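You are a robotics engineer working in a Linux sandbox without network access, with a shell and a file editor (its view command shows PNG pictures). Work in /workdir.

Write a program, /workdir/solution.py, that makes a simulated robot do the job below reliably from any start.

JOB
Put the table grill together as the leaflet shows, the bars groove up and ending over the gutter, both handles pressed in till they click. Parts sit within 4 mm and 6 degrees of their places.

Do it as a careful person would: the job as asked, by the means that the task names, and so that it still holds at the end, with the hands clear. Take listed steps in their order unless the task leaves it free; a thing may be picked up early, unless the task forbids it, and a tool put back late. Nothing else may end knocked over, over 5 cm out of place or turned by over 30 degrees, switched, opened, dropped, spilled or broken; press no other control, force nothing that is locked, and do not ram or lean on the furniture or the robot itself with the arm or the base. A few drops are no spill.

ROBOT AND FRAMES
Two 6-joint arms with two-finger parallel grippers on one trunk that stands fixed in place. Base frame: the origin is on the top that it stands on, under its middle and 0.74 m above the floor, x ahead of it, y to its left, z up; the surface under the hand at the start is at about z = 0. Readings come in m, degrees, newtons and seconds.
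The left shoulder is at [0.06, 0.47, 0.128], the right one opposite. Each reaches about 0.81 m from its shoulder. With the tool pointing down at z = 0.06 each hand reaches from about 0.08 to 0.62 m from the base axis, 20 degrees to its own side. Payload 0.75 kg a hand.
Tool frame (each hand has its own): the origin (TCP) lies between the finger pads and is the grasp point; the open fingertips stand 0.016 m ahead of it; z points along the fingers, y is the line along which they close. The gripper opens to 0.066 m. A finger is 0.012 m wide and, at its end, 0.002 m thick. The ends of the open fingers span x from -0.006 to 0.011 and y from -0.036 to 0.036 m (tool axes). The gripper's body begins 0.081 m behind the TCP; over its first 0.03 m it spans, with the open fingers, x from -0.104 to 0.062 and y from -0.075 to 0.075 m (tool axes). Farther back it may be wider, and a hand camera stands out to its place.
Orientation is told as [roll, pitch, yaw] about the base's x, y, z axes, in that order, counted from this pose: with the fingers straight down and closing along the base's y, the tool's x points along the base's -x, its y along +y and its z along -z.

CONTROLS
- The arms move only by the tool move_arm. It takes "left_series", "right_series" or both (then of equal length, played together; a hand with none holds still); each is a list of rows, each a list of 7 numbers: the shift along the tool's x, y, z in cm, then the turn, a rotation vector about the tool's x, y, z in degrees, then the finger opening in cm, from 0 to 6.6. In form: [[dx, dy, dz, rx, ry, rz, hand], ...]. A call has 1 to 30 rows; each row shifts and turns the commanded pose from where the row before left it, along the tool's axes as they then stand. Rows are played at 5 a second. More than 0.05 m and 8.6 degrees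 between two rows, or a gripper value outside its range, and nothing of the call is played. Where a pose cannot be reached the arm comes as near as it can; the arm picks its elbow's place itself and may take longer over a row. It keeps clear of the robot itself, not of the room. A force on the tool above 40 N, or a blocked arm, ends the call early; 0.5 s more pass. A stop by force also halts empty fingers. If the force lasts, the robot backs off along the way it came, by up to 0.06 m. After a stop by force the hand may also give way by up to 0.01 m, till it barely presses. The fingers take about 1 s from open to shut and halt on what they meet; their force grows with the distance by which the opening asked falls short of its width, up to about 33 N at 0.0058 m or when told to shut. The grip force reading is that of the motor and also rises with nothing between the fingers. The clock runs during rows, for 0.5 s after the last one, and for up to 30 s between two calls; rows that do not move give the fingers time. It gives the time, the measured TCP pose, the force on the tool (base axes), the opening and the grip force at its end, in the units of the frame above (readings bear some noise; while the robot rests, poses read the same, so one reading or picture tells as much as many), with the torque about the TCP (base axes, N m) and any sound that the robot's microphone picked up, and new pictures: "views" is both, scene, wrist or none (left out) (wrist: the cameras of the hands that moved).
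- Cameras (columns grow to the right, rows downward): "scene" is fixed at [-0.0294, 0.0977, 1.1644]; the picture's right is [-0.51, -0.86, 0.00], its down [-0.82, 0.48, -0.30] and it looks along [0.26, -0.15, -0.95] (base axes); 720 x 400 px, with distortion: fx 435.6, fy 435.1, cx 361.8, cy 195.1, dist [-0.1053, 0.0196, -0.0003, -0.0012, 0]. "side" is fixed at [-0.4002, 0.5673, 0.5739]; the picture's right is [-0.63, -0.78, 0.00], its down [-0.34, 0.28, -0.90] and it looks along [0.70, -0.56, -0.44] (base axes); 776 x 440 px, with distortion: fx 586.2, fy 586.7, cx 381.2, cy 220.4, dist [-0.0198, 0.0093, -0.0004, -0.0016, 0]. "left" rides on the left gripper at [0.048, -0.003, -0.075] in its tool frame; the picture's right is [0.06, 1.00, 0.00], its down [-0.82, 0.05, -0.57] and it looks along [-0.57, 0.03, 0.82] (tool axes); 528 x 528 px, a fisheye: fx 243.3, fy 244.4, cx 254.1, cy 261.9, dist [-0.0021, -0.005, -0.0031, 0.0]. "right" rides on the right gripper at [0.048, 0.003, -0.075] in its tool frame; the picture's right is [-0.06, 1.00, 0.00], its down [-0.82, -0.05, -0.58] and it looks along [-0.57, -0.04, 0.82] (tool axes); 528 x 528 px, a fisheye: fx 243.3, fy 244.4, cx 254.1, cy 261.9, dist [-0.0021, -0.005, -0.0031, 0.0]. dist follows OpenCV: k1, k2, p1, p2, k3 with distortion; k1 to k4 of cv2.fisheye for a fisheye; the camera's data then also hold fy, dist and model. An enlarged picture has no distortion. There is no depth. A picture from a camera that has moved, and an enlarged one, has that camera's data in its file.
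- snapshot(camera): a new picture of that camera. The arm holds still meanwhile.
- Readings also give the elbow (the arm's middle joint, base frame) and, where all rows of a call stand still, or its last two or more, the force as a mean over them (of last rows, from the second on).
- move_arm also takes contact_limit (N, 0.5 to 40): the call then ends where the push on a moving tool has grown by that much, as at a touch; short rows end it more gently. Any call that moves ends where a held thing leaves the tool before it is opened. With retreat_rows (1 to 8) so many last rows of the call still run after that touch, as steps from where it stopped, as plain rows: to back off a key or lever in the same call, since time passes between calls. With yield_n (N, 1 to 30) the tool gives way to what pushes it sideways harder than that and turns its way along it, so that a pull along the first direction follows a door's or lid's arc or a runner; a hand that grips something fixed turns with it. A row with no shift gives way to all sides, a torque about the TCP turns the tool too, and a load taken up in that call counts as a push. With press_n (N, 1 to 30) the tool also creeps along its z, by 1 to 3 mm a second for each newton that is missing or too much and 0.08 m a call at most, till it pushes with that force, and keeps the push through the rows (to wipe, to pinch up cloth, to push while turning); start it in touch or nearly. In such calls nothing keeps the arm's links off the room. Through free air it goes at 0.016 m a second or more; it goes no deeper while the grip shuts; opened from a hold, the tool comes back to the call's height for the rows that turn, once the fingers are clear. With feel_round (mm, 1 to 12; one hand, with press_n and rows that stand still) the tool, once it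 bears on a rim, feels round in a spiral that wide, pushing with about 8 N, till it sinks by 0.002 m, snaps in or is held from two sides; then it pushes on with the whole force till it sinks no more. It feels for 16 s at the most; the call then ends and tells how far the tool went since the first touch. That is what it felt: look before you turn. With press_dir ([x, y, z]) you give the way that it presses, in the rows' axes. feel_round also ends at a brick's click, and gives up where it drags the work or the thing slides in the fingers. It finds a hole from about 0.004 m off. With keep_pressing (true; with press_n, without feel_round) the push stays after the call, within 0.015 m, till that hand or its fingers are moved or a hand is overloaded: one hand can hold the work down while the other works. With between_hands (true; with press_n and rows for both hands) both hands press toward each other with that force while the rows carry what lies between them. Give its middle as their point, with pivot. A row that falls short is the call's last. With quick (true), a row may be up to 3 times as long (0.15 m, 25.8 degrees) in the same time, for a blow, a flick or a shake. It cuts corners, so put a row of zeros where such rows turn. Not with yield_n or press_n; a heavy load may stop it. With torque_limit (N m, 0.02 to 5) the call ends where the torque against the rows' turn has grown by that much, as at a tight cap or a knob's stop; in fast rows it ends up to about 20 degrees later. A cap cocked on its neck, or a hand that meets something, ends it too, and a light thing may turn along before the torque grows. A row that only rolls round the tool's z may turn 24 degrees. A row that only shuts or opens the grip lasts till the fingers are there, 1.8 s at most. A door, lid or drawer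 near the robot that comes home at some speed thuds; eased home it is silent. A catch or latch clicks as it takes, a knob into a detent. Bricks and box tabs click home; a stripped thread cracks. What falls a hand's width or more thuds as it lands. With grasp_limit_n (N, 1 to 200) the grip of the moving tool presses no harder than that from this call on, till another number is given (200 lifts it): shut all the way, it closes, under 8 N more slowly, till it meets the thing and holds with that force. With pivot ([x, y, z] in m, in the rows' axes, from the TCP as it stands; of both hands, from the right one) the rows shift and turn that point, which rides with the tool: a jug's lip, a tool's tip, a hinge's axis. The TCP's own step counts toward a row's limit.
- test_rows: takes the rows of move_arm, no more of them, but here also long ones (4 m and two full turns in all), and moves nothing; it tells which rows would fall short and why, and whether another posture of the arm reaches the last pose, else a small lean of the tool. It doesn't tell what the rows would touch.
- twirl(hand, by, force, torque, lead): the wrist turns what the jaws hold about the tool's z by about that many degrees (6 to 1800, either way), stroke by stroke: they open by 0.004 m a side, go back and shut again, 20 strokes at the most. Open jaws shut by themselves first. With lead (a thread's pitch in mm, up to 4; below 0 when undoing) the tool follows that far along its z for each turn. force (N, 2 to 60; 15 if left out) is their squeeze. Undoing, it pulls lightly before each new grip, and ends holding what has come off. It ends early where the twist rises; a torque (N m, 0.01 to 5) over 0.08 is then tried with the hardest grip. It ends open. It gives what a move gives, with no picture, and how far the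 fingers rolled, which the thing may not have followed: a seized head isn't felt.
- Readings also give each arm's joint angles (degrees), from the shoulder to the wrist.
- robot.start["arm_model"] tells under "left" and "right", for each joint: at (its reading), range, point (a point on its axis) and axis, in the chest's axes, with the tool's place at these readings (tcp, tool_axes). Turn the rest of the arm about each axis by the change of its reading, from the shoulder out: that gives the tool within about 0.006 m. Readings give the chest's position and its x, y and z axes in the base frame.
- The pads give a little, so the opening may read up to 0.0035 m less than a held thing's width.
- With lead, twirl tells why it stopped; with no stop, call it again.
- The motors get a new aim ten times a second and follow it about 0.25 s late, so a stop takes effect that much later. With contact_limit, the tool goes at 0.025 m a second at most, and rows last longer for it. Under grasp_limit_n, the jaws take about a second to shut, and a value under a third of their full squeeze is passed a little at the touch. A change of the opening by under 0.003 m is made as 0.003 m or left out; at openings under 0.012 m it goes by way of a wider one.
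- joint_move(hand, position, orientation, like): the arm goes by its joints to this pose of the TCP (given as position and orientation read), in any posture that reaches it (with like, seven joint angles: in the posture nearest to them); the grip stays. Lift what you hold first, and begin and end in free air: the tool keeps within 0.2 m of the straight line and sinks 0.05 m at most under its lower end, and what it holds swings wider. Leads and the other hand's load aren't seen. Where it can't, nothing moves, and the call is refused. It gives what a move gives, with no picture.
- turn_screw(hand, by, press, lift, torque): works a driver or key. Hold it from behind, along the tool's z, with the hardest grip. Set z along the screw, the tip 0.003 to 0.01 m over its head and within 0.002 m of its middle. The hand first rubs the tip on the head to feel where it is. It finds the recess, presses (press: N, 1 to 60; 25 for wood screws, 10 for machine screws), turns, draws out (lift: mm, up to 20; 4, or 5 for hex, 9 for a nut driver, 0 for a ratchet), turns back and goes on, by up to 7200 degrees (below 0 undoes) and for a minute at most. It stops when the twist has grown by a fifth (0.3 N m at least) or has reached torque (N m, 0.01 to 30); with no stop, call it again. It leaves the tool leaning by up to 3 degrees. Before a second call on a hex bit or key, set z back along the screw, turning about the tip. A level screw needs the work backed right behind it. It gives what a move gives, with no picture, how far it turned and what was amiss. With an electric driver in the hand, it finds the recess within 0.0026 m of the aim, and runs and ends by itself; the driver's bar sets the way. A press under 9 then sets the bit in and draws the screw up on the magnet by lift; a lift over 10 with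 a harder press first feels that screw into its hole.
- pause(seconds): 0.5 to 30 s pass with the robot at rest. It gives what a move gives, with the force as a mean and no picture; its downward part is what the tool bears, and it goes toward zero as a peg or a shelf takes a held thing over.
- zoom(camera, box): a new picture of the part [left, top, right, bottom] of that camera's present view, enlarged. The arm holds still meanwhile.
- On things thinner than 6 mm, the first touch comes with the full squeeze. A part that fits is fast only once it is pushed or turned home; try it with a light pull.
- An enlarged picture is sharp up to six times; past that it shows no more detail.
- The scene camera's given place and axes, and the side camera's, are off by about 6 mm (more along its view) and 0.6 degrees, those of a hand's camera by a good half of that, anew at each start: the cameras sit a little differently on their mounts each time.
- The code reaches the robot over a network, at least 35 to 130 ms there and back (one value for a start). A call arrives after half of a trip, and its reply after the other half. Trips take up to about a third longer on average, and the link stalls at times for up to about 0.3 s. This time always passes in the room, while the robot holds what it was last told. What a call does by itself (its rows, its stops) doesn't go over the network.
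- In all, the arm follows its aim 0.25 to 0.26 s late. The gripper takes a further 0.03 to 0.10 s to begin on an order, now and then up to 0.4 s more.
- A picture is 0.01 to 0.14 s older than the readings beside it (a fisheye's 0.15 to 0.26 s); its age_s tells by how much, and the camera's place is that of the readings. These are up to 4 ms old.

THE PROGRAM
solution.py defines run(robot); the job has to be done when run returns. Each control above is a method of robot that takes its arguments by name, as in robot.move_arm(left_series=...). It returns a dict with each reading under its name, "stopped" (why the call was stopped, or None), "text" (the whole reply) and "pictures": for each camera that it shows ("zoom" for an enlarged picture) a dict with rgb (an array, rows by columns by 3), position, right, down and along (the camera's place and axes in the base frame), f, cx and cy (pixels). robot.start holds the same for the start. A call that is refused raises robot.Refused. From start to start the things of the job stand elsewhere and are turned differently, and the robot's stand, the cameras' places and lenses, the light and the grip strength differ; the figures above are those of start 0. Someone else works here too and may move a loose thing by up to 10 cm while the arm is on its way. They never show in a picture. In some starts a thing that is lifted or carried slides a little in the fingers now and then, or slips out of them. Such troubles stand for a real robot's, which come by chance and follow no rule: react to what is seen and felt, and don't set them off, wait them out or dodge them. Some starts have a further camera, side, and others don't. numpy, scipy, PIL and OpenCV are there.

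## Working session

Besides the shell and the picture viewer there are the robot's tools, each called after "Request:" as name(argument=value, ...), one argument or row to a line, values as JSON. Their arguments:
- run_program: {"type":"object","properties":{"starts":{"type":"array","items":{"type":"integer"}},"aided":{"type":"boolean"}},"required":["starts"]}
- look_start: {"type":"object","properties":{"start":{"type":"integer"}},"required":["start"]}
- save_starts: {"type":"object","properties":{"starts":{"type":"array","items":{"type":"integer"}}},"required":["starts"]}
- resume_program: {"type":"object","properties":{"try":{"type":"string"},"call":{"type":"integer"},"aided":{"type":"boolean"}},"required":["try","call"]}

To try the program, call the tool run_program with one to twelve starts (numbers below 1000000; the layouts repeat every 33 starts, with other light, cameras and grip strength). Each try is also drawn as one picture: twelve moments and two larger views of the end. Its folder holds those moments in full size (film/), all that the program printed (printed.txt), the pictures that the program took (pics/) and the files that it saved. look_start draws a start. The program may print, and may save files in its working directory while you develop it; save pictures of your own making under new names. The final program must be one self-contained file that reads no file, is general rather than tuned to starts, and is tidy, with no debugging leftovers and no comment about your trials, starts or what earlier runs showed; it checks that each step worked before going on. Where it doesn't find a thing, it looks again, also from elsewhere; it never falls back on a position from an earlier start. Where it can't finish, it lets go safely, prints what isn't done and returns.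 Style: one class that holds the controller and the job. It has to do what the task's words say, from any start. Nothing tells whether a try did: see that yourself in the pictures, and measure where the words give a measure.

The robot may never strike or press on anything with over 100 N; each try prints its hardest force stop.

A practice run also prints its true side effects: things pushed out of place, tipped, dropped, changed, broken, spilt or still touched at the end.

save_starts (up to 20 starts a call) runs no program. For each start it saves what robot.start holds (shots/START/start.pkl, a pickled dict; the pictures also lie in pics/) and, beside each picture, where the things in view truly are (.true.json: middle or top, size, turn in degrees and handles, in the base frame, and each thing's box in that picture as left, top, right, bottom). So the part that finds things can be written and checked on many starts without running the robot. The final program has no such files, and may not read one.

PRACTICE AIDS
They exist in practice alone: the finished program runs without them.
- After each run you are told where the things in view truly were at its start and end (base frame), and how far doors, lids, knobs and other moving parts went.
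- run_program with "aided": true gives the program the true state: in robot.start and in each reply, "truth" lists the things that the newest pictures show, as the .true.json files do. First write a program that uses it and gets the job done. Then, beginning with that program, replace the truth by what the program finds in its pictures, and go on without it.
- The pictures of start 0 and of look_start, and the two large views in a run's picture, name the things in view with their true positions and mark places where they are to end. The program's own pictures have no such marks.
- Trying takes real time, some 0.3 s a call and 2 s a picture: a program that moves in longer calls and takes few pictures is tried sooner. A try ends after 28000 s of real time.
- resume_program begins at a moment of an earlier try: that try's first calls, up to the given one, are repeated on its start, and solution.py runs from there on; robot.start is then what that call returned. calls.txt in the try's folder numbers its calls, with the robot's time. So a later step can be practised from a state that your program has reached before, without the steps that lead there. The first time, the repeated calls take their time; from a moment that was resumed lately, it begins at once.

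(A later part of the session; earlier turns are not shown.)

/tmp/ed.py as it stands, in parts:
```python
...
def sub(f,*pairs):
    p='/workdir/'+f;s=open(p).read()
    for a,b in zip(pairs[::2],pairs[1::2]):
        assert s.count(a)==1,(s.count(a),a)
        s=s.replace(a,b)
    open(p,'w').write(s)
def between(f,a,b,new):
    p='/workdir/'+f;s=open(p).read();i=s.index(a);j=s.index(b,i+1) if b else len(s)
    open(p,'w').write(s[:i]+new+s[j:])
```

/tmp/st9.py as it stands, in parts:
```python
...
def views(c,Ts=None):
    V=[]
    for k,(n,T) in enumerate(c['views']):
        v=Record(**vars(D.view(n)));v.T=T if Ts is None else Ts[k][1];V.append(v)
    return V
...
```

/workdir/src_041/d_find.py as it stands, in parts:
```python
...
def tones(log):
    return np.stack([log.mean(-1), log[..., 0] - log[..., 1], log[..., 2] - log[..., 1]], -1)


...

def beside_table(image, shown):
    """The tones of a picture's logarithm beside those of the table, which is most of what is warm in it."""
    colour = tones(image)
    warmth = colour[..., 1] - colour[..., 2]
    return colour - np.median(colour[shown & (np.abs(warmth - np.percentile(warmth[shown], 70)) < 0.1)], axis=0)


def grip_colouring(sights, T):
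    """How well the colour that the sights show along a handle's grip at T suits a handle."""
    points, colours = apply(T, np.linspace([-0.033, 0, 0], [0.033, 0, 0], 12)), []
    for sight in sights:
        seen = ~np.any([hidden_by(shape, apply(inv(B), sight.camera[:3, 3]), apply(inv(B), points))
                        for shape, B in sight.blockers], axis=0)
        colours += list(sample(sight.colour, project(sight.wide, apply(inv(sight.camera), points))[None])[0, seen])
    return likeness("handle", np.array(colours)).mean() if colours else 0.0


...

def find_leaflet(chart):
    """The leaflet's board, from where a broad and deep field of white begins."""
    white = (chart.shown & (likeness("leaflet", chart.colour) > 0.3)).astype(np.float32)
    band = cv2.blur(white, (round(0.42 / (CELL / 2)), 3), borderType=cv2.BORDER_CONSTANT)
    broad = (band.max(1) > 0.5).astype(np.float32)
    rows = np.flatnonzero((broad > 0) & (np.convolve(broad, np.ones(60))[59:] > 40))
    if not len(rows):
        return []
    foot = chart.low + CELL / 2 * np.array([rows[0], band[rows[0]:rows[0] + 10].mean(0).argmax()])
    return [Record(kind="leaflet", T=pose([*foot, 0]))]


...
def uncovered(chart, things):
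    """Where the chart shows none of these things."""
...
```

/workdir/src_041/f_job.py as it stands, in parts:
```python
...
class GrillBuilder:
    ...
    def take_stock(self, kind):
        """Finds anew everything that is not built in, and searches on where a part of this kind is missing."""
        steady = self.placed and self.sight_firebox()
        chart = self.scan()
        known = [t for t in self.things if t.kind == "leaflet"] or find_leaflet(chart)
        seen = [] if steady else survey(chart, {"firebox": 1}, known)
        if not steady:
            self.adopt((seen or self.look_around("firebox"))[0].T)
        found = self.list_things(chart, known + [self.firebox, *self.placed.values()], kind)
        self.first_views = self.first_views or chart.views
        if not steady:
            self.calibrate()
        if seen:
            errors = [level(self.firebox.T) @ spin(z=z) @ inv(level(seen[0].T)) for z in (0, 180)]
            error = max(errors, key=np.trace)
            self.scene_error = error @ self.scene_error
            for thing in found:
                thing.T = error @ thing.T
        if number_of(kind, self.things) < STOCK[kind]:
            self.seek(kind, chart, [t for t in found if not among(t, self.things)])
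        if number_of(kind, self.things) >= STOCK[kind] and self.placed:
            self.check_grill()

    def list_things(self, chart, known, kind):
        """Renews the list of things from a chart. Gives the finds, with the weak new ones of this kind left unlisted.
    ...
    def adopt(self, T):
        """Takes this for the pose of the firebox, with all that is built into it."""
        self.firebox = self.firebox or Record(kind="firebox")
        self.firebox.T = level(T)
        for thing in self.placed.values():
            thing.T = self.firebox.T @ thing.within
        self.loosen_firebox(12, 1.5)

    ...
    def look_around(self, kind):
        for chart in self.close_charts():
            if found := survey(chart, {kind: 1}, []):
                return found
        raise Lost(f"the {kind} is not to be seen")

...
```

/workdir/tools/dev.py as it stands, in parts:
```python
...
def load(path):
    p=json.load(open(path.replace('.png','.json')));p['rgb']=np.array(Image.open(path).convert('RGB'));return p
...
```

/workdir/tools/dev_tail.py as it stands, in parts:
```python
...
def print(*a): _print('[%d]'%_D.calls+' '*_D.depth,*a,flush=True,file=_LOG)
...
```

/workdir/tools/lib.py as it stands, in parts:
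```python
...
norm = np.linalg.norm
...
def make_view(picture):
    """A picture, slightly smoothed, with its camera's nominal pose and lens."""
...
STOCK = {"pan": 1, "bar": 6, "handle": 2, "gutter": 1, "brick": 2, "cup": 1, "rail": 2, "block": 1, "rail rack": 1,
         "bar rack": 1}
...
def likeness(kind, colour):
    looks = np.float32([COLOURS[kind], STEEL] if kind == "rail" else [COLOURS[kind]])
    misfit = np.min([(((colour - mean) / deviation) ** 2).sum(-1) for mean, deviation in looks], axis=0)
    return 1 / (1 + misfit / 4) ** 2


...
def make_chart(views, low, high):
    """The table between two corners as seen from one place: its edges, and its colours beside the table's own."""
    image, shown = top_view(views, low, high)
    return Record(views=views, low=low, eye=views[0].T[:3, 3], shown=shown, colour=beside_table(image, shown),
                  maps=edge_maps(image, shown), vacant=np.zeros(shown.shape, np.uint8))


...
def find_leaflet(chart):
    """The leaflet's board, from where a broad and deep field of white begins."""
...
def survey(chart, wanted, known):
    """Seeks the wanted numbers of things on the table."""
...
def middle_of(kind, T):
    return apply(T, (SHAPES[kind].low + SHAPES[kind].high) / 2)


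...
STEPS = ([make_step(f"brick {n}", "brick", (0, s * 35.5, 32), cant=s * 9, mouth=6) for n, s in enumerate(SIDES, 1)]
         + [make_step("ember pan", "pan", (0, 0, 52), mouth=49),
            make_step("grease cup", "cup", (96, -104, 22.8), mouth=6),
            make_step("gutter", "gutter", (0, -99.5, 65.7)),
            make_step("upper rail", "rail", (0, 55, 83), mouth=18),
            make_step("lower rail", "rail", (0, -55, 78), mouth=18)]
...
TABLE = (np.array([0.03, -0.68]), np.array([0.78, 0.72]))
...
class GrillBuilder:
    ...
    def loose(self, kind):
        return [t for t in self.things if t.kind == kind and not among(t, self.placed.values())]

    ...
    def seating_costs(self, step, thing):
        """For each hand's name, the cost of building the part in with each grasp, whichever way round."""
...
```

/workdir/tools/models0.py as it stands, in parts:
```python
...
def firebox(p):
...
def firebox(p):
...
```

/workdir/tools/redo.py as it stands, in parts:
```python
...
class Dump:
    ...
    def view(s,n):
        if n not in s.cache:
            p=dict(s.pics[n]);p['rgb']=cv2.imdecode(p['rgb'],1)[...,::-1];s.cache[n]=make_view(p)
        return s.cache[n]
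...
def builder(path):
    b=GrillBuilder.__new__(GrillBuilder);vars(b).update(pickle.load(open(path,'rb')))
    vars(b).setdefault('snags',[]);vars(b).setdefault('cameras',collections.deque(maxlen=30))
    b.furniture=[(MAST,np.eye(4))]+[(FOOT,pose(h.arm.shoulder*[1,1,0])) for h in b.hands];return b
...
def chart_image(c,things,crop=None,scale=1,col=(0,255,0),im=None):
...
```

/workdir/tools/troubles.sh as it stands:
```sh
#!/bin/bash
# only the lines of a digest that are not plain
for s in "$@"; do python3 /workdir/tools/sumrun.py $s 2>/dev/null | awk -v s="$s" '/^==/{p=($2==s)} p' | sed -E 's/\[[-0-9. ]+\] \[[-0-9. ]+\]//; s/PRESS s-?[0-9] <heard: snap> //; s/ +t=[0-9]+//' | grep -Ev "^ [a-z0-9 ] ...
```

```bash
cd /workdir; export OMP_NUM_THREADS=1; cat > /tmp/t1.py <<'E'
import sys;sys.path.insert(0,'/workdir/tools')
from redo import *
import glob
for p in ['runs/041_start102/state_0072.pkl','runs/041_start102/state_0203.pkl',sorted(glob.glob('runs/040_start69/state*'))[0]]:
    b=builder(p);print(p,b.firebox.T[:3,3]*1000,np.degrees(np.arctan2(b.firebox.T[1,0],b.firebox.T[0,0])))
    print([(t.kind,np.round(middle_of(t.kind,t.T)*1000)) for t in b.things if norm((t.T-b.firebox.T)[:2,3])<0.3])
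    for st in STEPS:
        th=b.loose(st.kind)[0]
        c=b.seating_costs(st,th)
        print('  ',st.name,{k:(round(v.min(),1),int(np.isfinite(v).sum())) for k,v in c.items()})
E
python3 /tmp/t1.py
```

```text
runs/041_start102/state_0072.pkl [222.7  57.7   0. ] -96.86430706396584
[('leaflet', array([242., -30., 128.])), ('firebox', array([200.,  60.,  51.])), ('bar', array([314., 245.,   9.])), ('bar', array([314., 283.,   9.])), ('bar', array([314., 322.,   9.])), ('handle', array([400., 127.,  39.])), ('brick', array([387., -26.,  26.])), ('bar rack', array([313., 340.,  10.]))]
   brick 1 {'left': (np.float64(inf), 0), 'right': (np.float64(inf), 0)}
   brick 2 {'left': (np.float64(inf), 0), 'right': (np.float64(inf), 0)}
   ember pan {'left': (np.float64(1.8), 36), 'right': (np.float64(1.8), 22)}
   grease cup {'left': (np.float64(3.1), 48), 'right': (np.float64(3.1), 48)}
   gutter {'left': (np.float64(0.2), 76), 'right': (np.float64(0.3), 22)}
   upper rail {'left': (np.float64(inf), 0), 'right': (np.float64(inf), 0)}
   lower rail {'left': (np.float64(0.0), 178), 'right': (np.float64(0.1), 106)}
   bar 1 {'left': (np.float64(0.7), 250), 'right': (np.float64(8.9), 42)}
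   bar 2 {'left': (np.float64(0.7), 224), 'right': (np.float64(8.9), 54)}
   bar 3 {'left': (np.float64(0.7), 246), 'right': (np.float64(9.2), 58)}
   bar 4 {'left': (np.float64(0.7), 244), 'right': (np.float64(0.7), 222)}
   bar 5 {'left': (np.float64(0.0), 192), 'right': (np.float64(0.0), 200)}
   bar 6 {'left': (np.float64(0.0), 192), 'right': (np.float64(0.0), 202)}
   handle 1 {'left': (np.float64(1.2), 140), 'right': (np.float64(7.6), 14)}
   handle 2 {'left': (np.float64(0.0), 128), 'right': (np.float64(0.0), 214)}
runs/041_start102/state_0203.pkl [223.2  57.7  -0. ] -96.90309266666738
[('leaflet', array([242., -30., 128.])), ('firebox', array([201.,  60.,  50.])), ('bar', array([314., 245.,   9.])), ('bar', array([314., 322.,   9.])), ('bar', array([314., 283.,   9.])), ('handle', array([400., 127.,  39.])), ('bar rack', array([314., 340.,  11.])), ('brick', array([387., -22.,  26.]))]
   brick 1 {'left': (np.float64(inf), 0), 'right': (np.float64(inf), 0)}
   brick 2 {'left': (np.float64(inf), 0), 'right': (np.float64(inf), 0)}
   ember pan {'left': (np.float64(1.9), 36), 'right': (np.float64(1.9), 22)}
   grease cup {'left': (np.float64(3.1), 48), 'right': (np.float64(3.1), 48)}
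   gutter {'left': (np.float64(0.2), 76), 'right': (np.float64(0.3), 24)}
   upper rail {'left': (np.float64(inf), 0), 'right': (np.float64(inf), 0)}
   lower rail {'left': (np.float64(0.0), 178), 'right': (np.float64(0.1), 104)}
   bar 1 {'left': (np.float64(0.7), 250), 'right': (np.float64(9.0), 42)}
   bar 2 {'left': (np.float64(0.7), 224), 'right': (np.float64(9.0), 54)}
   bar 3 {'left': (np.float64(0.7), 240), 'right': (np.float64(9.2), 58)}
   bar 4 {'left': (np.float64(0.7), 242), 'right': (np.float64(0.7), 220)}
   bar 5 {'left': (np.float64(0.0), 188), 'right': (np.float64(0.0), 200)}
   bar 6 {'left': (np.float64(0.0), 192), 'right': (np.float64(0.0), 196)}
   handle 1 {'left': (np.float64(1.2), 140), 'right': (np.float64(7.6), 14)}
   handle 2 {'left': (np.float64(0.0), 128), 'right': (np.float64(0.0), 214)}
runs/040_start69/state_0052.pkl [224.   57.5  -0. ] -96.67171814287637
[('firebox', array([202.,  60.,  50.])), ('bar', array([318., 295.,   9.])), ('bar', array([318., 256.,   9.])), ('bar', array([318., 333.,   9.])), ('handle', array([386., 130.,   8.])), ('brick', array([ 300., -152.,    9.]))]
   brick 1 {'left': (np.float64(2.2), 284), 'right': (np.float64(2.8), 156)}
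   brick 2 {'left': (np.float64(2.2), 224), 'right': (np.float64(2.8), 112)}
   ember pan {'left': (np.float64(0.0), 144), 'right': (np.float64(0.2), 102)}
   grease cup {'left': (np.float64(3.1), 72), 'right': (np.float64(3.1), 72)}
   gutter {'left': (np.float64(0.2), 76), 'right': (np.float64(0.3), 24)}
   upper rail {'left': (np.float64(0.0), 206), 'right': (np.float64(0.1), 186)}
   lower rail {'left': (np.float64(0.0), 196), 'right': (np.float64(0.1), 104)}
   bar 1 {'left': (np.float64(0.0), 474), 'right': (np.float64(8.0), 220)}
   bar 2 {'left': (np.float64(0.0), 464), 'right': (np.float64(8.0), 242)}
   bar 3 {'left': (np.float64(0.0), 456), 'right': (np.float64(4.8), 290)}
   bar 4 {'left': (np.float64(0.0), 432), 'right': (np.float64(0.0), 480)}
   bar 5 {'left': (np.float64(0.0), 398), 'right': (np.float64(0.0), 480)}
   bar 6 {'left': (np.float64(0.0), 436), 'right': (np.float64(0.0), 464)}
   handle 1 {'left': (np.float64(0.0), 320), 'right': (np.float64(0.4), 96)}
   handle 2 {'left': (np.float64(0.0), 274), 'right': (np.float64(0.0), 322)}
```

```bash
cd /workdir; export OMP_NUM_THREADS=1; cat > /tmp/t2.py <<'E'
import sys;sys.path.insert(0,'/workdir/tools')
from redo import *
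D=Dump('041_start102');C=pickle.load(open('runs/041_start102/charts.pkl','rb'))
c0=C[0];views=[]
for n,T in c0['views']:
    v=D.view(n);v.T=T;views.append(v)
print(len(views),views[0].T[:3,3],views[0].f,views[0].size)
c=make_chart(views,c0['low'],c0['high'])
im=chart_image(c,[])
w=(likeness('leaflet',c.colour)*255*c.shown).astype(np.uint8)
b=(likeness('brick',c.colour)*255*c.shown).astype(np.uint8)
out=np.hstack([im,np.dstack([w,b,w*0])])
cv2.imwrite('/tmp/c102_a.png',cv2.resize(out[...,::-1],None,fx=.7,fy=.7,interpolation=cv2.INTER_AREA))
print(find_leaflet(c))
E
python3 /tmp/t2.py
```

```text
11 [0.2 0.2 1.6] [397.8 397.4] [720 400]
[namespace(kind='leaflet', T=array([[ 1. ,  0. ,  0. ,  0.2],
       [ 0. ,  1. ,  0. , -0. ],
       [ 0. ,  0. ,  1. ,  0. ],
       [ 0. ,  0. ,  0. ,  1. ]]))]
```

View /tmp/c102_a.png

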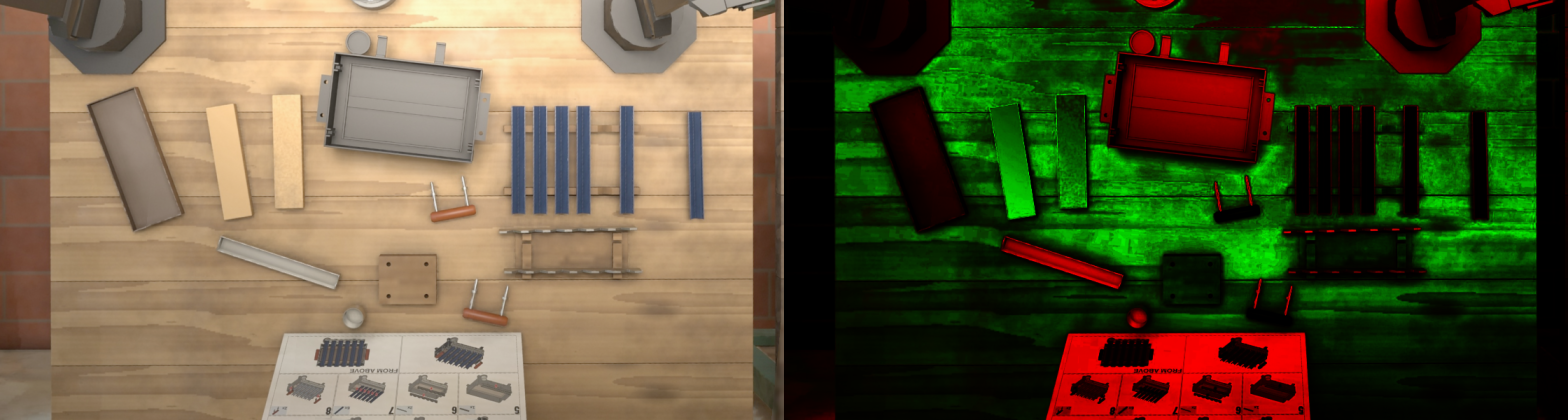

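```bash
cd /workdir; export OMP_NUM_THREADS=1; ls tools; ls shots | tr '\n' ' '; ls -d runs/*/charts.pkl | wc -l; ls -la runs/041_start102/dump.pkl runs/041_start100/dump.pkl; python3 - <<'E'
import sys;sys.path.insert(0,'/workdir/tools')
from redo import *
D=Dump('041_start100')
print(D.start.keys())
for t in D.start['truth']: print({k:v for k,v in t.items() if k in('name','centre','tilt','turn','yaw')})
print(D.start['truth'][0])
E
```

```text
build.py
collect.py
dev.py
dev_tail.py
ed.py
fitdims.py
layouts.py
lib.py
lint.py
mock.py
models0.py
mont.py
mv.py
redo.py
sumrun.py
t_survey.py
track.py
troubles.sh
truth.py
0 1 10 11 12 13 14 15 16 17 18 19 2 3 4 5 6 7 8 9 63
-rw-r--r-- 1 agent agent 21288432 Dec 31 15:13 runs/041_start100/dump.pkl
-rw-r--r-- 1 agent agent 63354008 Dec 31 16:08 runs/041_start102/dump.pkl
dict_keys(['stopped', 'text', 'time', 'left_position', 'left_orientation', 'left_ft_force', 'left_moment', 'left_finger_gap', 'left_grip_force', 'left_joint angles', 'left_elbow', 'right_position', 'right_orientation', 'right_ft_force', 'right_moment', 'right_finger_gap', 'right_grip_force', 'right_joint angles', 'right_elbow', 'chest position', 'chest axes', 'truth', 'arm_model'])
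{'name': 'grill firebox', 'centre': [0.311, 0.049, 0.051], 'yaw': 178.0, 'tilt': 0}
{'name': 'fire brick', 'centre': [0.188, -0.161, 0.01], 'yaw': -10.0, 'tilt': 0}
{'name': 'fire brick', 'centre': [0.416, -0.264, 0.01], 'yaw': -91.0, 'tilt': 0}
{'name': 'ember pan', 'centre': [0.256, -0.384, 0.01], 'yaw': 78.0, 'tilt': 0}
{'name': 'grease cup', 'centre': [0.592, -0.317, 0.017], 'yaw': -88.0, 'tilt': 0}
{'name': 'grease gutter', 'centre': [0.516, -0.212, 0.009], 'yaw': -89.0, 'tilt': 0}
{'name': 'notched rail', 'centre': [0.442, 0.314, 0.015], 'yaw': -90.0, 'tilt': 0}
{'name': 'notched rail', 'centre': [0.51, 0.3, 0.02], 'yaw': -90.0, 'tilt': 0}
{'name': 'grooved grill bar', 'centre': [0.315, 0.395, 0.019], 'yaw': -90.0, 'tilt': 0}
{'name': 'grooved grill bar', 'centre': [0.315, 0.357, 0.019], 'yaw': -90.0, 'tilt': 0}
{'name': 'grooved grill bar', 'centre': [0.315, 0.319, 0.019], 'yaw': -90.0, 'tilt': 0}
{'name': 'grooved grill bar', 'centre': [0.615, 0.361, 0.009], 'yaw': 16.0, 'tilt': 0}
{'name': 'grooved grill bar', 'centre': [0.315, 0.243, 0.019], 'yaw': -90.0, 'tilt': 0}
{'name': 'grooved grill bar', 'centre': [0.315, 0.205, 0.019], 'yaw': -90.0, 'tilt': 0}
{'name': 'wooden grill handle', 'centre': [0.525, 0.043, 0.04], 'yaw': -90.0, 'tilt': 0}
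{'name': 'wooden grill handle', 'centre': [0.536, 0.103, 0.007], 'yaw': -154.0, 'tilt': 85}
{'name': 'grill firebox', 'centre': [0.311, 0.049, 0.051], 'size': [0.286, 0.207, 0.101], 'yaw': 178.0, 'tilt': 0, 'foot_top_z': [0.0, 0.101]}
```

```bash
cd /workdir; export OMP_NUM_THREADS=1; mkdir -p data/first; cat > tools/mk_first.py <<'E'
"""Extracts each run's first scan (pictures + truth) into data/first/RUN.pkl"""
import glob,pickle,os,sys
sys.path.insert(0,'/workdir/tools')
for p in sorted(glob.glob('/workdir/runs/*/charts.pkl')):
    run=p.split('/')[-2];out=f'/workdir/data/first/{run}.pkl'
    if os.path.exists(out): continue
    C=pickle.load(open(p,'rb'))
    if not C or C[0]['call']>40 or C[0]['placed'] or C[0]['things']: continue
    _,pics,start=pickle.load(open(p.replace('charts','dump'),'rb'))
    pickle.dump(dict(pics=[pics[n] for n,T in C[0]['views']],truth=start.get('truth')),open(out,'wb'))
E
python3 tools/mk_first.py; ls data/first | tr '\n' ' '
cat > tools/t_charts.py <<'E'
"""Survey regression on the recorded first scans. usage: t_charts.py [quick] [RUN..]"""
import sys,glob,pickle,time;sys.path.insert(0,'/workdir/tools')
from lib import *
import multiprocessing as mp
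np.set_printoptions(precision=0,suppress=True,linewidth=200)
KIND={'grill firebox':'firebox','fire brick':'brick','ember pan':'pan','grease cup':'cup','grease gutter':'gutter','notched rail':'rail','grooved grill bar':'bar','wooden grill handle':'handle'}
def load(p):
    d=pickle.load(open(p,'rb'));views=[]
    for q in d['pics']:
        q=dict(q);q['rgb']=cv2.imdecode(q['rgb'],1)[...,::-1];views.append(make_view(q))
    return make_chart(views,*TABLE),d['truth']
def one(p):
    c,truth=load(p);name=p.split('/')[-1][:-4]
    known=find_leaflet(c);s='%s leaf %s'%(name,known[0].T[:2,3]*1000 if known else None)
    fb=survey(c,{'firebox':1},known)
    if not fb: return s+' NO FIREBOX',0,1
    tf=[t for t in truth if t['name']=='grill firebox'][0]
    off=np.array(tf['centre'])-middle_of('firebox',fb[0].T);dy=(np.degrees(np.arctan2(fb[0].T[1,0],fb[0].T[0,0]))-tf['yaw']+180)%360-180
    s+=' fb %.2f off %s yaw %.0f'%(fb[0].score,off[:2]*1000,dy)
    if 'quick' in sys.argv: return s,0,0
    found=survey(c,STOCK,known+fb);off[2]=0;bad=0;left=[f for f in found if f.kind in KIND.values()];sc=[]
    for t in truth:
        k=KIND.get(t['name'])
        if k in(None,'firebox'): continue
        m=[f for f in left if f.kind==k and norm((middle_of(k,f.T)+off-t['centre'])[:2])<.025]
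        if m:
            m=min(m,key=lambda f:norm((middle_of(k,f.T)+off-t['centre'])[:2]));left=[f for f in left if f is not m];sc.append(m.score)
            if m.score<.55: s+=' %s:%.2f'%(k,m.score)
        else: s+=' MISS-'+k;bad+=1
    for f in left: s+=' GHOST-%s:%.2f'%(f.kind,f.score)
    s+=' |'+' '.join('%s:%.2f'%(f.kind,f.score) for f in found if f.kind not in KIND.values() and f.score<.5)+' n=%d'%len(found)
    return s,np.mean(sc),bad
if __name__=='__main__':
    names=[a for a in sys.argv[1:] if a!='quick']
    P=[p for p in sorted(glob.glob('/workdir/data/first/*.pkl')) if not names or any(n in p for n in names)]
    tot=[]
    with mp.Pool(2) as pool:
        for s,m,b in pool.imap(one,P): print(s,flush=True);tot.append((m,b))
    print('mean score %.3f misses %d'%(np.mean([m for m,b in tot]),sum(b for m,b in tot)))
E
time python3 tools/t_charts.py > /tmp/charts_before.txt 2>&1; cut -c1-170 /tmp/charts_before.txt
```

```text
030_start13.pkl 030_start15.pkl 030_start2.pkl 030_start3.pkl 030_start5.pkl 030_start7.pkl 031_start2.pkl 032_start1.pkl 032_start12.pkl 032_start2.pkl 032_start4.pkl 032_start8.pkl 032_start9.pkl 033_start1.pkl 033_start3.pkl 034_start0.pkl 034_start10.pkl 034_start11.pkl 034_start14.pkl 034_start16.pkl 034_start17.pkl 034_start19.pkl 034_start2.pkl 034_start3.pkl 034_start6.pkl 039_start2.pkl 039_start34.pkl 039_start35.pkl 039_start37.pkl 039_start38.pkl 039_start40.pkl 039_start41.pkl 039_start42.pkl 039_start45.pkl 039_start46.pkl 039_start48.pkl 039_start51.pkl 040_start66.pkl 040_start67.pkl 040_start68.pkl 040_start69.pkl 040_start72.pkl 040_start76.pkl 040_start77.pkl 040_start80.pkl 040_start82.pkl 040_start83.pkl 040_start85.pkl 041_start100.pkl 041_start101.pkl 041_start102.pkl 041_start104.pkl 041_start105.pkl 041_start106.pkl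 041_start107.pkl 041_start108.pkl 041_start111.pkl 041_start117.pkl 041_start66.pkl 041_start70.pkl 030_start13 leaf [578.   4.] fb 0.76 off [-5. -5.] yaw -1 handle:0.52 |bar rack:0.48 n=18
030_start15 leaf [ 604. -115.] fb 0.74 off [-8. -1.] yaw -0 handle:0.55 |bar rack:0.44 n=18
030_start2 leaf [622.  94.] fb 0.81 off [0. 7.] yaw -1 |bar rack:0.45 n=18
030_start3 leaf [620.  62.] fb 0.78 off [  2. -10.] yaw 1 handle:0.54 |bar rack:0.36 n=18
030_start5 leaf [ 624. -113.] fb 0.78 off [ 1. 11.] yaw -0 handle:0.55 handle:0.55 |bar rack:0.47 n=18
030_start7 leaf [628.  96.] fb 0.76 off [-3.  1.] yaw -1 handle:0.55 |bar rack:0.45 n=18
031_start2 leaf [622.  94.] fb 0.81 off [0. 7.] yaw -1 |bar rack:0.40 n=18
032_start1 leaf [630.   5.] fb 0.78 off [-11. -12.] yaw 0 |bar rack:0.44 n=18
032_start12 leaf [631.  54.] fb 0.83 off [-2. -7.] yaw -0 handle:0.51 |bar rack:0.48 n=18
032_start2 leaf [622.  94.] fb 0.81 off [0. 7.] yaw -1 |bar rack:0.45 n=18
032_start4 leaf [650.  10.] fb 0.78 off [-21.  -4.] yaw 0 |bar rack:0.38 n=18
032_start8 leaf [526. 139.] fb 0.73 off [11.  3.] yaw -1 |bar rack:0.42 n=18
032_start9 leaf [624.   2.] fb 0.81 off [ 0. -3.] yaw -0 handle:0.55 |bar rack:0.38 n=18
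033_start1 leaf [630.   5.] fb 0.77 off [-11. -12.] yaw 0 |bar rack:0.44 n=18
033_start3 leaf [620.  62.] fb 0.78 off [  2. -10.] yaw 1 handle:0.54 |bar rack:0.36 n=18
034_start0 leaf [631. -55.] fb 0.79 off [-3.  3.] yaw -0 |bar rack:0.42 n=18
034_start10 leaf [624. 117.] fb 0.79 off [ -0. -12.] yaw 1 |bar rack:0.41 n=18
034_start11 leaf [626. -24.] fb 0.76 off [-13.  -8.] yaw -0 |bar rack:0.40 n=18
034_start14 leaf [614.   5.] fb 0.75 off [ 8. -3.] yaw 0 |bar rack:0.46 n=18
034_start16 leaf [612. -11.] fb 0.77 off [10. 12.] yaw -0 MISS-handle MISS-handle GHOST-handle:0.55 GHOST-handle:0.44 |bar rack:0.45 n=18
034_start17 leaf [552.  85.] fb 0.74 off [-5. -8.] yaw 1 handle:0.49 |bar rack:0.41 n=18
034_start19 leaf [615. 109.] fb 0.59 off [11. -8.] yaw 0 handle:0.51 |bar rack:0.44 n=18
034_start2 leaf [622.  94.] fb 0.81 off [0. 7.] yaw -1 |bar rack:0.43 n=18
034_start3 leaf [620.  62.] fb 0.78 off [  2. -10.] yaw 1 handle:0.54 |bar rack:0.31 n=18
034_start6 leaf [608.  83.] fb 0.77 off [3. 3.] yaw 0 handle:0.51 |bar rack:0.38 n=18
039_start2 leaf [622.  94.] fb 0.81 off [0. 7.] yaw -1 handle:0.55 |bar rack:0.40 n=18
039_start34 leaf [615. -16.] fb 0.79 off [2. 7.] yaw 0 handle:0.55 |bar rack:0.45 n=18
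039_start35 leaf [622.  99.] fb 0.80 off [ 3. -4.] yaw -1 handle:0.55 |bar rack:0.48 n=18
039_start37 leaf [612.   2.] fb 0.74 off [11. -2.] yaw -0 |bar rack:0.39 n=18
039_start38 leaf [ 631. -124.] fb 0.79 off [-4. 14.] yaw -0 |bar rack:0.44 n=18
039_start40 leaf [615.  97.] fb 0.79 off [8. 5.] yaw -0 |bar rack:0.44 n=18
039_start41 leaf [542. 144.] fb 0.73 off [-2.  0.] yaw -0 handle:0.55 |bar rack:0.40 n=18
039_start42 leaf [618. -18.] fb 0.84 off [ 9. 12.] yaw -1 |bar rack:0.39 n=18
039_start45 leaf [629.  50.] fb 0.77 off [-2. -1.] yaw -0 handle:0.55 |bar rack:0.45 n=18
039_start46 leaf [581.   6.] fb 0.80 off [ -4. -11.] yaw -0 |bar rack:0.38 n=18
039_start48 leaf [ 602. -124.] fb 0.78 off [ -6. -11.] yaw -0 MISS-handle GHOST-handle:0.55 |bar rack:0.37 n=18
039_start51 leaf [ 608. -138.] fb 0.78 off [-6.  3.] yaw -0 |bar rack:0.39 n=18
040_start66 leaf [609. -45.] fb 0.72 off [17. -6.] yaw -0 handle:0.54 |bar rack:0.43 n=18
040_start67 leaf [641.  -5.] fb 0.80 off [-16.  -3.] yaw -0 |bar rack:0.43 n=18
040_start68 leaf [620. 109.] fb 0.77 off [ 6. -3.] yaw -0 |bar rack:0.48 n=18
040_start69 leaf [635.  59.] fb 0.69 off [-9. -3.] yaw 1 |bar rack:0.41 n=18
040_start72 leaf [629. 100.] fb 0.77 off [-12. -12.] yaw -0 handle:0.55 |bar rack:0.31 n=18
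040_start76 leaf [629. 111.] fb 0.82 off [ 2. -5.] yaw 1 |bar rack:0.44 n=18
040_start77 leaf [612. -28.] fb 0.72 off [3. 2.] yaw 0 |bar rack:0.39 n=18
040_start80 leaf [646.  -3.] fb 0.78 off [-19.   4.] yaw -0 |bar rack:0.43 n=18
040_start82 leaf [633.   5.] fb 0.80 off [-8. -1.] yaw 0 MISS-handle MISS-handle GHOST-handle:0.54 GHOST-handle:0.51 |bar rack:0.44 n=18
040_start83 leaf [556.  65.] fb 0.77 off [-12.   2.] yaw 1 handle:0.51 handle:0.49 |bar rack:0.37 n=18
040_start85 leaf [624.  94.] fb 0.78 off [-1.  8.] yaw -0 handle:0.48 |bar rack:0.45 n=18
041_start100 leaf [630.  -6.] fb 0.78 off [-6.  1.] yaw 0 |bar rack:0.43 n=18
041_start101 leaf [624.  97.] fb 0.79 off [4. 1.] yaw -1 |bar rack:0.46 n=18
041_start102 leaf [166. -30.] NO FIREBOX
041_start104 leaf [ 626. -113.] fb 0.76 off [1. 7.] yaw -0 handle:0.51 |bar rack:0.41 n=18
041_start105 leaf [628.  88.] fb 0.77 off [-11.  -4.] yaw -0 handle:0.51 |bar rack:0.34 n=18
041_start106 leaf [618.  90.] fb 0.72 off [7. 4.] yaw -1 handle:0.55 |bar rack:0.42 n=18
041_start107 leaf [546. 145.] fb 0.80 off [-4.  2.] yaw -0 |bar rack:0.40 n=18
041_start108 leaf [629.   2.] fb 0.79 off [-1.  0.] yaw 0 |bar rack:0.36 n=18
041_start111 leaf [619.  68.] fb 0.78 off [  4. -12.] yaw 1 handle:0.50 |bar rack:0.44 n=18
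041_start117 leaf [ 596. -139.] fb 0.63 off [-5. -5.] yaw -0 |bar rack:0.39 n=18
041_start66 leaf [609. -45.] fb 0.72 off [17. -6.] yaw -0 |bar rack:0.43 n=18
041_start70 leaf [634. -10.] fb 0.77 off [-8. 10.] yaw -0 |bar rack:0.42 n=18
mean score 0.724 misses 6
real	5m18.359s
user	10m18.140s
sys	0m3.262s
```

```bash
cd /workdir; export OMP_NUM_THREADS=1; cat tools/ed.py | head -20; cat > /tmp/e1.py <<'E'
import sys;sys.path.insert(0,'/workdir/tools')
from ed import *
between('src/d_find.py','def beside_table','def grip_colouring','''def beside_table(image, shown):
    """The tones of a picture's logarithm beside those of the table round about, which is most of what is warm in it."""
    colour = tones(image)
    warmth = colour[..., 1] - colour[..., 2]
    table = shown & (np.abs(warmth - np.percentile(warmth[shown], 70)) < 0.1)
    colour -= np.median(colour[table], axis=0)
    weight, size = (table & (np.abs(colour[..., 0]) < 0.5)).astype(np.float32), (len(image) // 3,) * 2
    colour[..., 0] -= cv2.blur(weight * colour[..., 0], size) / (cv2.blur(weight, size) + 0.03)
    return colour


''')
sub('src/d_find.py','''def find_leaflet(chart):
    """The leaflet's board, from where a broad and deep field of white begins."""
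    white = (chart.shown & (likeness("leaflet", chart.colour) > 0.3)).astype(np.float32)
''','''def find_leaflet(chart, firebox):
    """The leaflet's board, from where a broad and deep field of white begins."""
    white = (uncovered(chart, [firebox]) & (likeness("leaflet", chart.colour) > 0.3)).astype(np.float32)
''')
sub('src/f_job.py','''        known = [t for t in self.things if t.kind == "leaflet"] or find_leaflet(chart)
        seen = [] if steady else survey(chart, {"firebox": 1}, known)
        if not steady:
            self.adopt((seen or self.look_around("firebox"))[0].T)
        found = self.list_things(chart, known + [self.firebox, *self.placed.values()], kind)
''','''        leaflet = [t for t in self.things if t.kind == "leaflet"]
        seen = [] if steady else survey(chart, {"firebox": 1}, leaflet)
        if not steady:
            self.adopt((seen or self.look_around("firebox"))[0].T)
        known = (leaflet or find_leaflet(chart, self.firebox)) + [self.firebox, *self.placed.values()]
        found = self.list_things(chart, known, kind)
''')
sub('tools/t_charts.py','''    known=find_leaflet(c);s='%s leaf %s'%(name,known[0].T[:2,3]*1000 if known else None)
    fb=survey(c,{'firebox':1},known)
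    if not fb: return s+' NO FIREBOX',0,1
''','''    fb=survey(c,{'firebox':1},[])
    if not fb: return name+' NO FIREBOX',0,1
    known=find_leaflet(c,fb[0]);s='%s leaf %s'%(name,known[0].T[:2,3]*1000 if known else None)
''')
sub('tools/t_charts.py',"s+=' GHOST-%s:%.2f'%(f.kind,f.score)","s+=' GHOST-%s:%.2f%s'%(f.kind,f.score,(middle_of(f.kind,f.T)+off)*1000)","s+=' MISS-'+k;","s+=' MISS-%s%s'%(k,np.array(t['centre'])*1000);")
E
python3 /tmp/e1.py; python3 tools/build.py; cd data/first; rm 031_start2.pkl 032_start2.pkl 034_start2.pkl 039_start2.pkl 033_start1.pkl 033_start3.pkl 034_start3.pkl 041_start66.pkl; cd ../..; python3 - <<'E'
import re,numpy as np
E
time python3 tools/t_charts.py > /tmp/charts_after.txt 2>&1; cut -c1-230 /tmp/charts_after.txt
```

```text
import sys
def sub(f,*pairs):
    p='/workdir/'+f;s=open(p).read()
    for a,b in zip(pairs[::2],pairs[1::2]):
        assert s.count(a)==1,(s.count(a),a)
        s=s.replace(a,b)
    open(p,'w').write(s)
def between(f,a,b,new):
    p='/workdir/'+f;s=open(p).read();i=s.index(a);j=s.index(b,i+1) if b else len(s)
    open(p,'w').write(s[:i]+new+s[j:])
030_start13 leaf [578.   4.] fb 0.78 off [-5. -5.] yaw -1 handle:0.52 |bar rack:0.49 n=18
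030_start15 leaf [ 602. -135.] fb 0.74 off [-8. -1.] yaw -0 |bar rack:0.45 n=18
030_start2 leaf [622.  92.] fb 0.81 off [0. 7.] yaw -1 |bar rack:0.40 n=18
030_start3 leaf [620.  61.] fb 0.78 off [  2. -10.] yaw 1 handle:0.54 |bar rack:0.36 n=18
030_start5 leaf [ 624. -113.] fb 0.79 off [ 1. 11.] yaw -0 handle:0.54 handle:0.55 |bar rack:0.47 n=18
030_start7 leaf [628.  96.] fb 0.78 off [-3.  1.] yaw -1 handle:0.55 |bar rack:0.45 n=18
032_start1 leaf [630.   5.] fb 0.81 off [-11. -12.] yaw 0 |bar rack:0.45 n=18
032_start12 leaf [631.  52.] fb 0.82 off [-2. -7.] yaw -0 handle:0.51 |bar rack:0.48 n=18
032_start4 leaf [650.  10.] fb 0.79 off [-21.  -4.] yaw 0 |bar rack:0.38 n=18
032_start8 leaf [526. 139.] fb 0.78 off [11.  3.] yaw -1 handle:0.54 |bar rack:0.43 n=18
032_start9 leaf [622.   2.] fb 0.82 off [ 0. -3.] yaw -0 handle:0.55 handle:0.54 |bar rack:0.38 n=18
034_start0 leaf [630. -55.] fb 0.78 off [-3.  3.] yaw -0 |bar rack:0.42 n=18
034_start10 leaf [624. 117.] fb 0.77 off [ -0. -12.] yaw 1 handle:0.55 |bar rack:0.42 n=18
034_start11 leaf [626. -24.] fb 0.76 off [-13.  -8.] yaw -0 |bar rack:0.41 n=18
034_start14 leaf [612.   5.] fb 0.76 off [ 8. -3.] yaw 0 |bar rack:0.46 n=18
034_start16 leaf [612. -11.] fb 0.77 off [10. 12.] yaw -0 MISS-handle[ 561. -223.    7.] MISS-handle[ 466. -107.    7.] GHOST-handle:0.54[ 521. -215.   37.] GHOST-handle:0.45[459. -81.  37.] |bar rack:0.45 n=18
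034_start17 leaf [552.  85.] fb 0.77 off [-5. -8.] yaw 1 handle:0.49 |bar rack:0.42 n=18
034_start19 leaf [615. 106.] fb 0.58 off [11. -8.] yaw 0 handle:0.51 |bar rack:0.44 n=18
034_start6 leaf [608.  83.] fb 0.78 off [3. 3.] yaw 0 handle:0.52 handle:0.54 |bar rack:0.37 n=18
039_start34 leaf [615. -16.] fb 0.81 off [2. 7.] yaw 0 |bar rack:0.47 n=18
039_start35 leaf [622.  99.] fb 0.82 off [ 3. -4.] yaw -1 handle:0.55 |bar rack:0.48 n=18
039_start37 leaf [612.   2.] fb 0.77 off [11. -2.] yaw -0 |bar rack:0.40 n=18
039_start38 leaf [ 631. -125.] fb 0.78 off [-4. 14.] yaw -0 handle:0.51 |bar rack:0.44 n=18
039_start40 leaf [615.  97.] fb 0.80 off [8. 5.] yaw -0 |bar rack:0.45 n=18
039_start41 leaf [542. 144.] fb 0.78 off [-2.  0.] yaw -0 handle:0.55 |bar rack:0.41 n=18
039_start42 leaf [618. -18.] fb 0.84 off [ 9. 12.] yaw -1 |bar rack:0.40 n=18
039_start45 leaf [629.  50.] fb 0.75 off [-2. -1.] yaw -0 handle:0.54 |bar rack:0.44 n=18
039_start46 leaf [581.   6.] fb 0.81 off [ -4. -11.] yaw -0 handle:0.51 |bar rack:0.40 n=18
039_start48 leaf [ 601. -130.] fb 0.78 off [ -6. -11.] yaw -0 MISS-handle[ 629. -335.    7.] GHOST-handle:0.55[ 600. -363.   36.] |bar rack:0.37 n=18
039_start51 leaf [ 608. -138.] fb 0.78 off [-6.  3.] yaw -0 |bar rack:0.39 n=18
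040_start66 leaf [609. -45.] fb 0.78 off [17. -6.] yaw -0 handle:0.55 |bar rack:0.43 n=18
040_start67 leaf [641.  -5.] fb 0.81 off [-16.  -3.] yaw -0 |bar rack:0.43 n=18
040_start68 leaf [619. 110.] fb 0.77 off [ 6. -3.] yaw -0 handle:0.55 |bar rack:0.49 n=18
040_start69 leaf [635.  59.] fb 0.74 off [-9. -3.] yaw 1 |bar rack:0.41 n=18
040_start72 leaf [629.  99.] fb 0.78 off [-12. -12.] yaw -0 handle:0.55 |bar rack:0.29 n=18
040_start76 leaf [629. 111.] fb 0.81 off [ 2. -5.] yaw 1 |bar rack:0.45 n=18
040_start77 leaf [612. -28.] fb 0.72 off [3. 2.] yaw 0 |bar rack:0.39 n=18
040_start80 leaf [646.  -3.] fb 0.80 off [-19.   4.] yaw -0 |bar rack:0.43 n=18
040_start82 leaf [633.   4.] fb 0.79 off [-8. -1.] yaw 0 MISS-handle[ 561. -223.    7.] MISS-handle[ 466. -107.    7.] GHOST-handle:0.54[ 528. -212.   35.] GHOST-handle:0.52[486. -80.  36.] |bar rack:0.44 n=18
040_start83 leaf [556.  65.] fb 0.76 off [-12.   2.] yaw 1 handle:0.51 handle:0.50 |bar rack:0.37 n=18
040_start85 leaf [624.  94.] fb 0.77 off [-1.  8.] yaw -0 handle:0.49 |bar rack:0.46 n=18
041_start100 leaf [630.  -6.] fb 0.79 off [-6.  1.] yaw 0 |bar rack:0.44 n=18
041_start101 leaf [624.  97.] fb 0.84 off [4. 1.] yaw -1 |bar rack:0.47 n=18
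041_start102 leaf [625.  40.] fb 0.72 off [ 0. 11.] yaw 1 |bar rack:0.35 n=18
041_start104 leaf [ 626. -114.] fb 0.78 off [1. 7.] yaw -0 MISS-handle[ 567. -202.    7.] GHOST-handle:0.56[ 548. -170.   34.] |bar rack:0.42 n=18
041_start105 leaf [628.  88.] fb 0.78 off [-11.  -4.] yaw -0 handle:0.54 |bar rack:0.34 n=18
041_start106 leaf [618.  90.] fb 0.75 off [7. 4.] yaw -1 handle:0.55 |bar rack:0.42 n=18
041_start107 leaf [546. 145.] fb 0.81 off [-4.  2.] yaw -0 |bar rack:0.39 n=18
041_start108 leaf [629.   2.] fb 0.80 off [-1.  0.] yaw 0 |bar rack:0.36 n=18
041_start111 leaf [619.  68.] fb 0.77 off [  4. -12.] yaw 1 handle:0.49 |bar rack:0.45 n=18
041_start117 leaf [ 595. -139.] fb 0.63 off [-5. -5.] yaw -0 |bar rack:0.39 n=18
041_start70 leaf [634. -10.] fb 0.78 off [-8. 10.] yaw -0 |bar rack:0.41 n=18
mean score 0.737 misses 6
real	4m45.431s
user	9m14.899s
sys	0m3.469s
```

```bash
cd /workdir; W=170 tools/troubles.sh 041_start66 041_start70 041_start100 041_start101 041_start104 041_start105 041_start106 041_start107 041_start108 041_start111 041_start117
```

```text
== 041_start66
     !![60] the brick has gone  reach_for STOCK
 END sim 1[749] sim 1424 real 1890
== 041_start70
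 upper rail[352] L0 < (left hand): the held thing left the tool> 
     !![271] the rail has slipped out of the fingers  pick glide _2    send STOCK (han:0.63! rai:0.80! bar:0.41 n=20) L9 HO s-0
 bar 5[579] L21 s3 s3 s3
 END sim 1[845]  sim 1670 real 2227
== 041_start100
     !![118] the brick does not sit right  verify L16 s2 s-0
 grease cup[305] 
     !![219] the cup is not where it was seen  inspect STOCK (cup:0.71! bar:0.31 n=20) R18 PD L3 s0 L2 s-1
 gutter[381] R18 PD L1 s-0 L1 s8 s0
 handle 2[782] L7 s20 s1
 END sim 1[802] sim 1551 real 2026
== 041_start101
     !![330] the rail had to be pushed free  pick L12 HO s0
 END sim 1[764] sim 1561 real 2064
== 041_start104
 END sim 1[762] sim 1439 real 1940
== 041_start105
 bar 1[417] L0 
     !![385] the fingers land on something  reach_for L2 s1
 handle 1[645] L4 <heard: snap> s0
 END sim 1[729] sim 1408 real 1894
== 041_start106
     !![105] the brick does not sit right  verify L15 s0
     !![667] the handle had to be pushed free  pick L4 s1
 END sim 1[815] sim 1576 real 2080
== 041_start107
 upper rail[337] L0 <heard: thud,  (left hand): the held thing left the tool> 
     !![276] the rail has slipped out of the fingers  install travel _2    send STOCK (rai:0.85! bar:0.39 n=20) L1 s1
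 lower rail[411] L0 
     !![361] the rail has shifted in the fingers  install s4 s4 s4 s4 s0
 bar 1[502] L2 < (left hand): the held thing left the tool> 
     !![434] the bar has slipped out of the fingers  pick glide _2    send STOCK (bar:0.59! han:0.58! bar:0.38 n=20) L2 s0
 END sim 1[866] sim 1714 real 2313
== 041_start108
 brick 2[213] R2 
     !![98] the brick has shifted in the fingers  install HO 
     !![130] the hand is held back  1.9 -2.3 15.2 -1.3 -0.5  0.2 lag -0.4  1.8  1.   0.2 -0.4  0.5 F -1.1  5.  22.1 q -65.6  34.8  67.6  -7.3   
     !![137] the brick has shifted in the fingers  install PD s0 STOCK (han:0.54 han:0.53 bri:0.82! bar:0.38 n=20) R5 s-0
 grease cup[323] R18 PD L3 s-0 L3 s0
 handle 2[845] L5 < (left hand): the held thing left the tool> 
     !![772] the handle has slipped out of the fingers  pick glide _2    send STOCK (han:0.58! bar:0.38 n=20) L6 s1
 END sim 1[870] sim 1790 real 2330
== 041_start111
 grease cup[216] R2 s4 s5 s5 s-1
 handle 1[639] 
     !![564] the handle is not where it was seen  inspect STOCK 
     strays 1s [('1.52'  ([521.7 86.3 58.7])) ('0.99'  ([542.4 66.3 26.9])) ('0.93'  ([520.6 61.8 29.9])) ('0.83'  ([528.7 59.3 59.7]))] truth [( ([525. 93. 40.]) 0)] (ha
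 handle 2[718] L12 HO s19 s0
 END sim 1[740] sim 1458 real 1945
== 041_start117
 grease cup[243] R15 
     !![183] the cup has gone  reach_for STOCK (han:0.54 han:0.54 cup:0.64! bar:0.40 n=20) R3 s0
 END sim 1[771] sim 1552 real 2148
```

```bash
cd /workdir; cat tools/track.py
```

```text
"""Truth of built-in parts in the firebox frame over an aided run: python3 tools/track.py RUN [all]"""
import sys,pickle,numpy as np
np.set_printoptions(precision=1,suppress=True,linewidth=200)
SEATS={'fire brick':[(0,-35.5,42),(0,35.5,42)],'ember pan':[(0,0,61.5)],'grease cup':[(96,-104,39)],'grease gutter':[(0,-99.5,75)],'notched rail':[(0,55,98),(0,-55,93)],
 'grooved grill bar':[(x,-8,108) for x in(-95,-57,-19,19,57,95)],'wooden grill handle':[(-134,0,104),(134,0,104)]}
def offs(t):
    fb=[x for x in t if 'firebox' in x['name']]
    if not fb: return {}
    fb=fb[0];out={}
    best=None
    for a in np.radians(fb['yaw']+np.array([0,180])):
        R=np.array([[np.cos(a),-np.sin(a),0],[np.sin(a),np.cos(a),0],[0,0,1]]);o=np.array(fb['centre'])*[1000,1000,0]+22.7*R[:,1];out={}
        for x in t:
            for k,s in enumerate(SEATS.get(x['name'],())):
                d=R.T@(np.array(x['centre'])*1000-o)-s
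                if abs(d[0])<18 and abs(d[1])<22 and abs(d[2])<8: out[x['name'].split()[-1]+str(k)]=d
        if best is None or len(out)>len(best): best=out
    return best
if __name__=='__main__':
  for run in [a for a in sys.argv[1:] if a!='all']:
    d=pickle.load(open(f'/workdir/runs/{run}/dump.pkl','rb'))[0];last={}
    for x in d:
        if not x['truth']: continue
        o=offs(x['truth'])
        for k,v in o.items():
            if 'all' in sys.argv and (k not in last or np.abs(v-last[k]).max()>1.6): print(x['call'],x['who'],k,v)
            if k not in last or np.abs(v-last[k]).max()>1.6: last[k]=v
    print(run,len(o),' '.join('%s(%.0f,%.0f,%.0f)'%(k,*v) for k,v in sorted(o.items()) if np.linalg.norm(v)>1.9))
```

```bash
cd /workdir; awk -F'[][]' '$2>=95 && $2<=140' runs/041_start100/dev.txt | cut -c1-190; echo; awk -F'[][]' '$2>=88 && $2<=112' runs/041_start106/dev.txt | cut -c1-190
```

```text
[97]  close_on right brick gap 49.6
[98] install right brick 2
[104]    fit weigh/brick n=2 sup 0.85/0.87/0.81 firm 0.81 cnt 108 d [-0.8  0.4  0.4] [-0.6  0.1  0. ] truth-fit [ 7.3 -1.   0.4]  others [0.85, 0.85]
[111]  sink right 1.5
[118]    fit seen_at_seat/brick n=2 sup 0.83/0.88/0.77 firm 0.76 cnt 124 d [3.1 0.3 2.1] [-0.9 -1.7  0.1] truth-fit [ 7.3 -1.   0.9]  others 
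[118]  TROUBLE the brick does not sit right  ['verify']
[118] brick 2: the brick does not sit right
[118] pick brick 2
[124]    fit refit/brick n=2 sup 0.80/0.87/0.72 firm 0.75 cnt 129 d [ 0.4 -0.4  2.2] [ 0.1 -1.7 -0. ] truth-fit [ 7.1 -0.7  0.8]  others [0.81, 0.8, 0.8, 0.79, 0.69, 0.66]
[124]  plan_pick brick brick 2 left cost 15.6 at [ 0.  -3.3 28.2] z [ 0.   0.2 -1. ]
[129]    fit reach_for/brick n=1 sup 0.95/0.93 firm 0.87 cnt 65 d [ 0.2  0.3 -0.3] [-1.2 -0.4  0. ] truth-fit [ 7.1 -1.2  1.1]  others 
[136]  close_on left brick gap 51.8
[137] install left brick 2

[90]  sink left 2.8
[96]  sink left 2.0
[105]    fit seen_at_seat/brick n=2 sup 0.90/0.86/0.91 firm 0.75 cnt 95 d [2.8 7.6 1.9] [ 2.4 -0.7 -1.3] truth-fit [3.6 1.6 0.2]  others 
[105]  TROUBLE the brick does not sit right  ['verify']
[105] brick 1: the brick does not sit right
[105] pick brick 1
[112]    fit refit/brick n=2 sup 0.68/0.67/0.67 firm 0.69 cnt 120 d [-0.1  0.2 -7.1] [ 1.3 -0.3 -0. ] truth-fit [3.7 1.6 0.1]  others [0.68, 0.63, 0.63, 0.63, 0.54, 0.54]
[112]  plan_pick brick brick 1 left cost 15.0 at [ 0.   3.3 28.2] z [ 0.  -0.2 -1. ]
```

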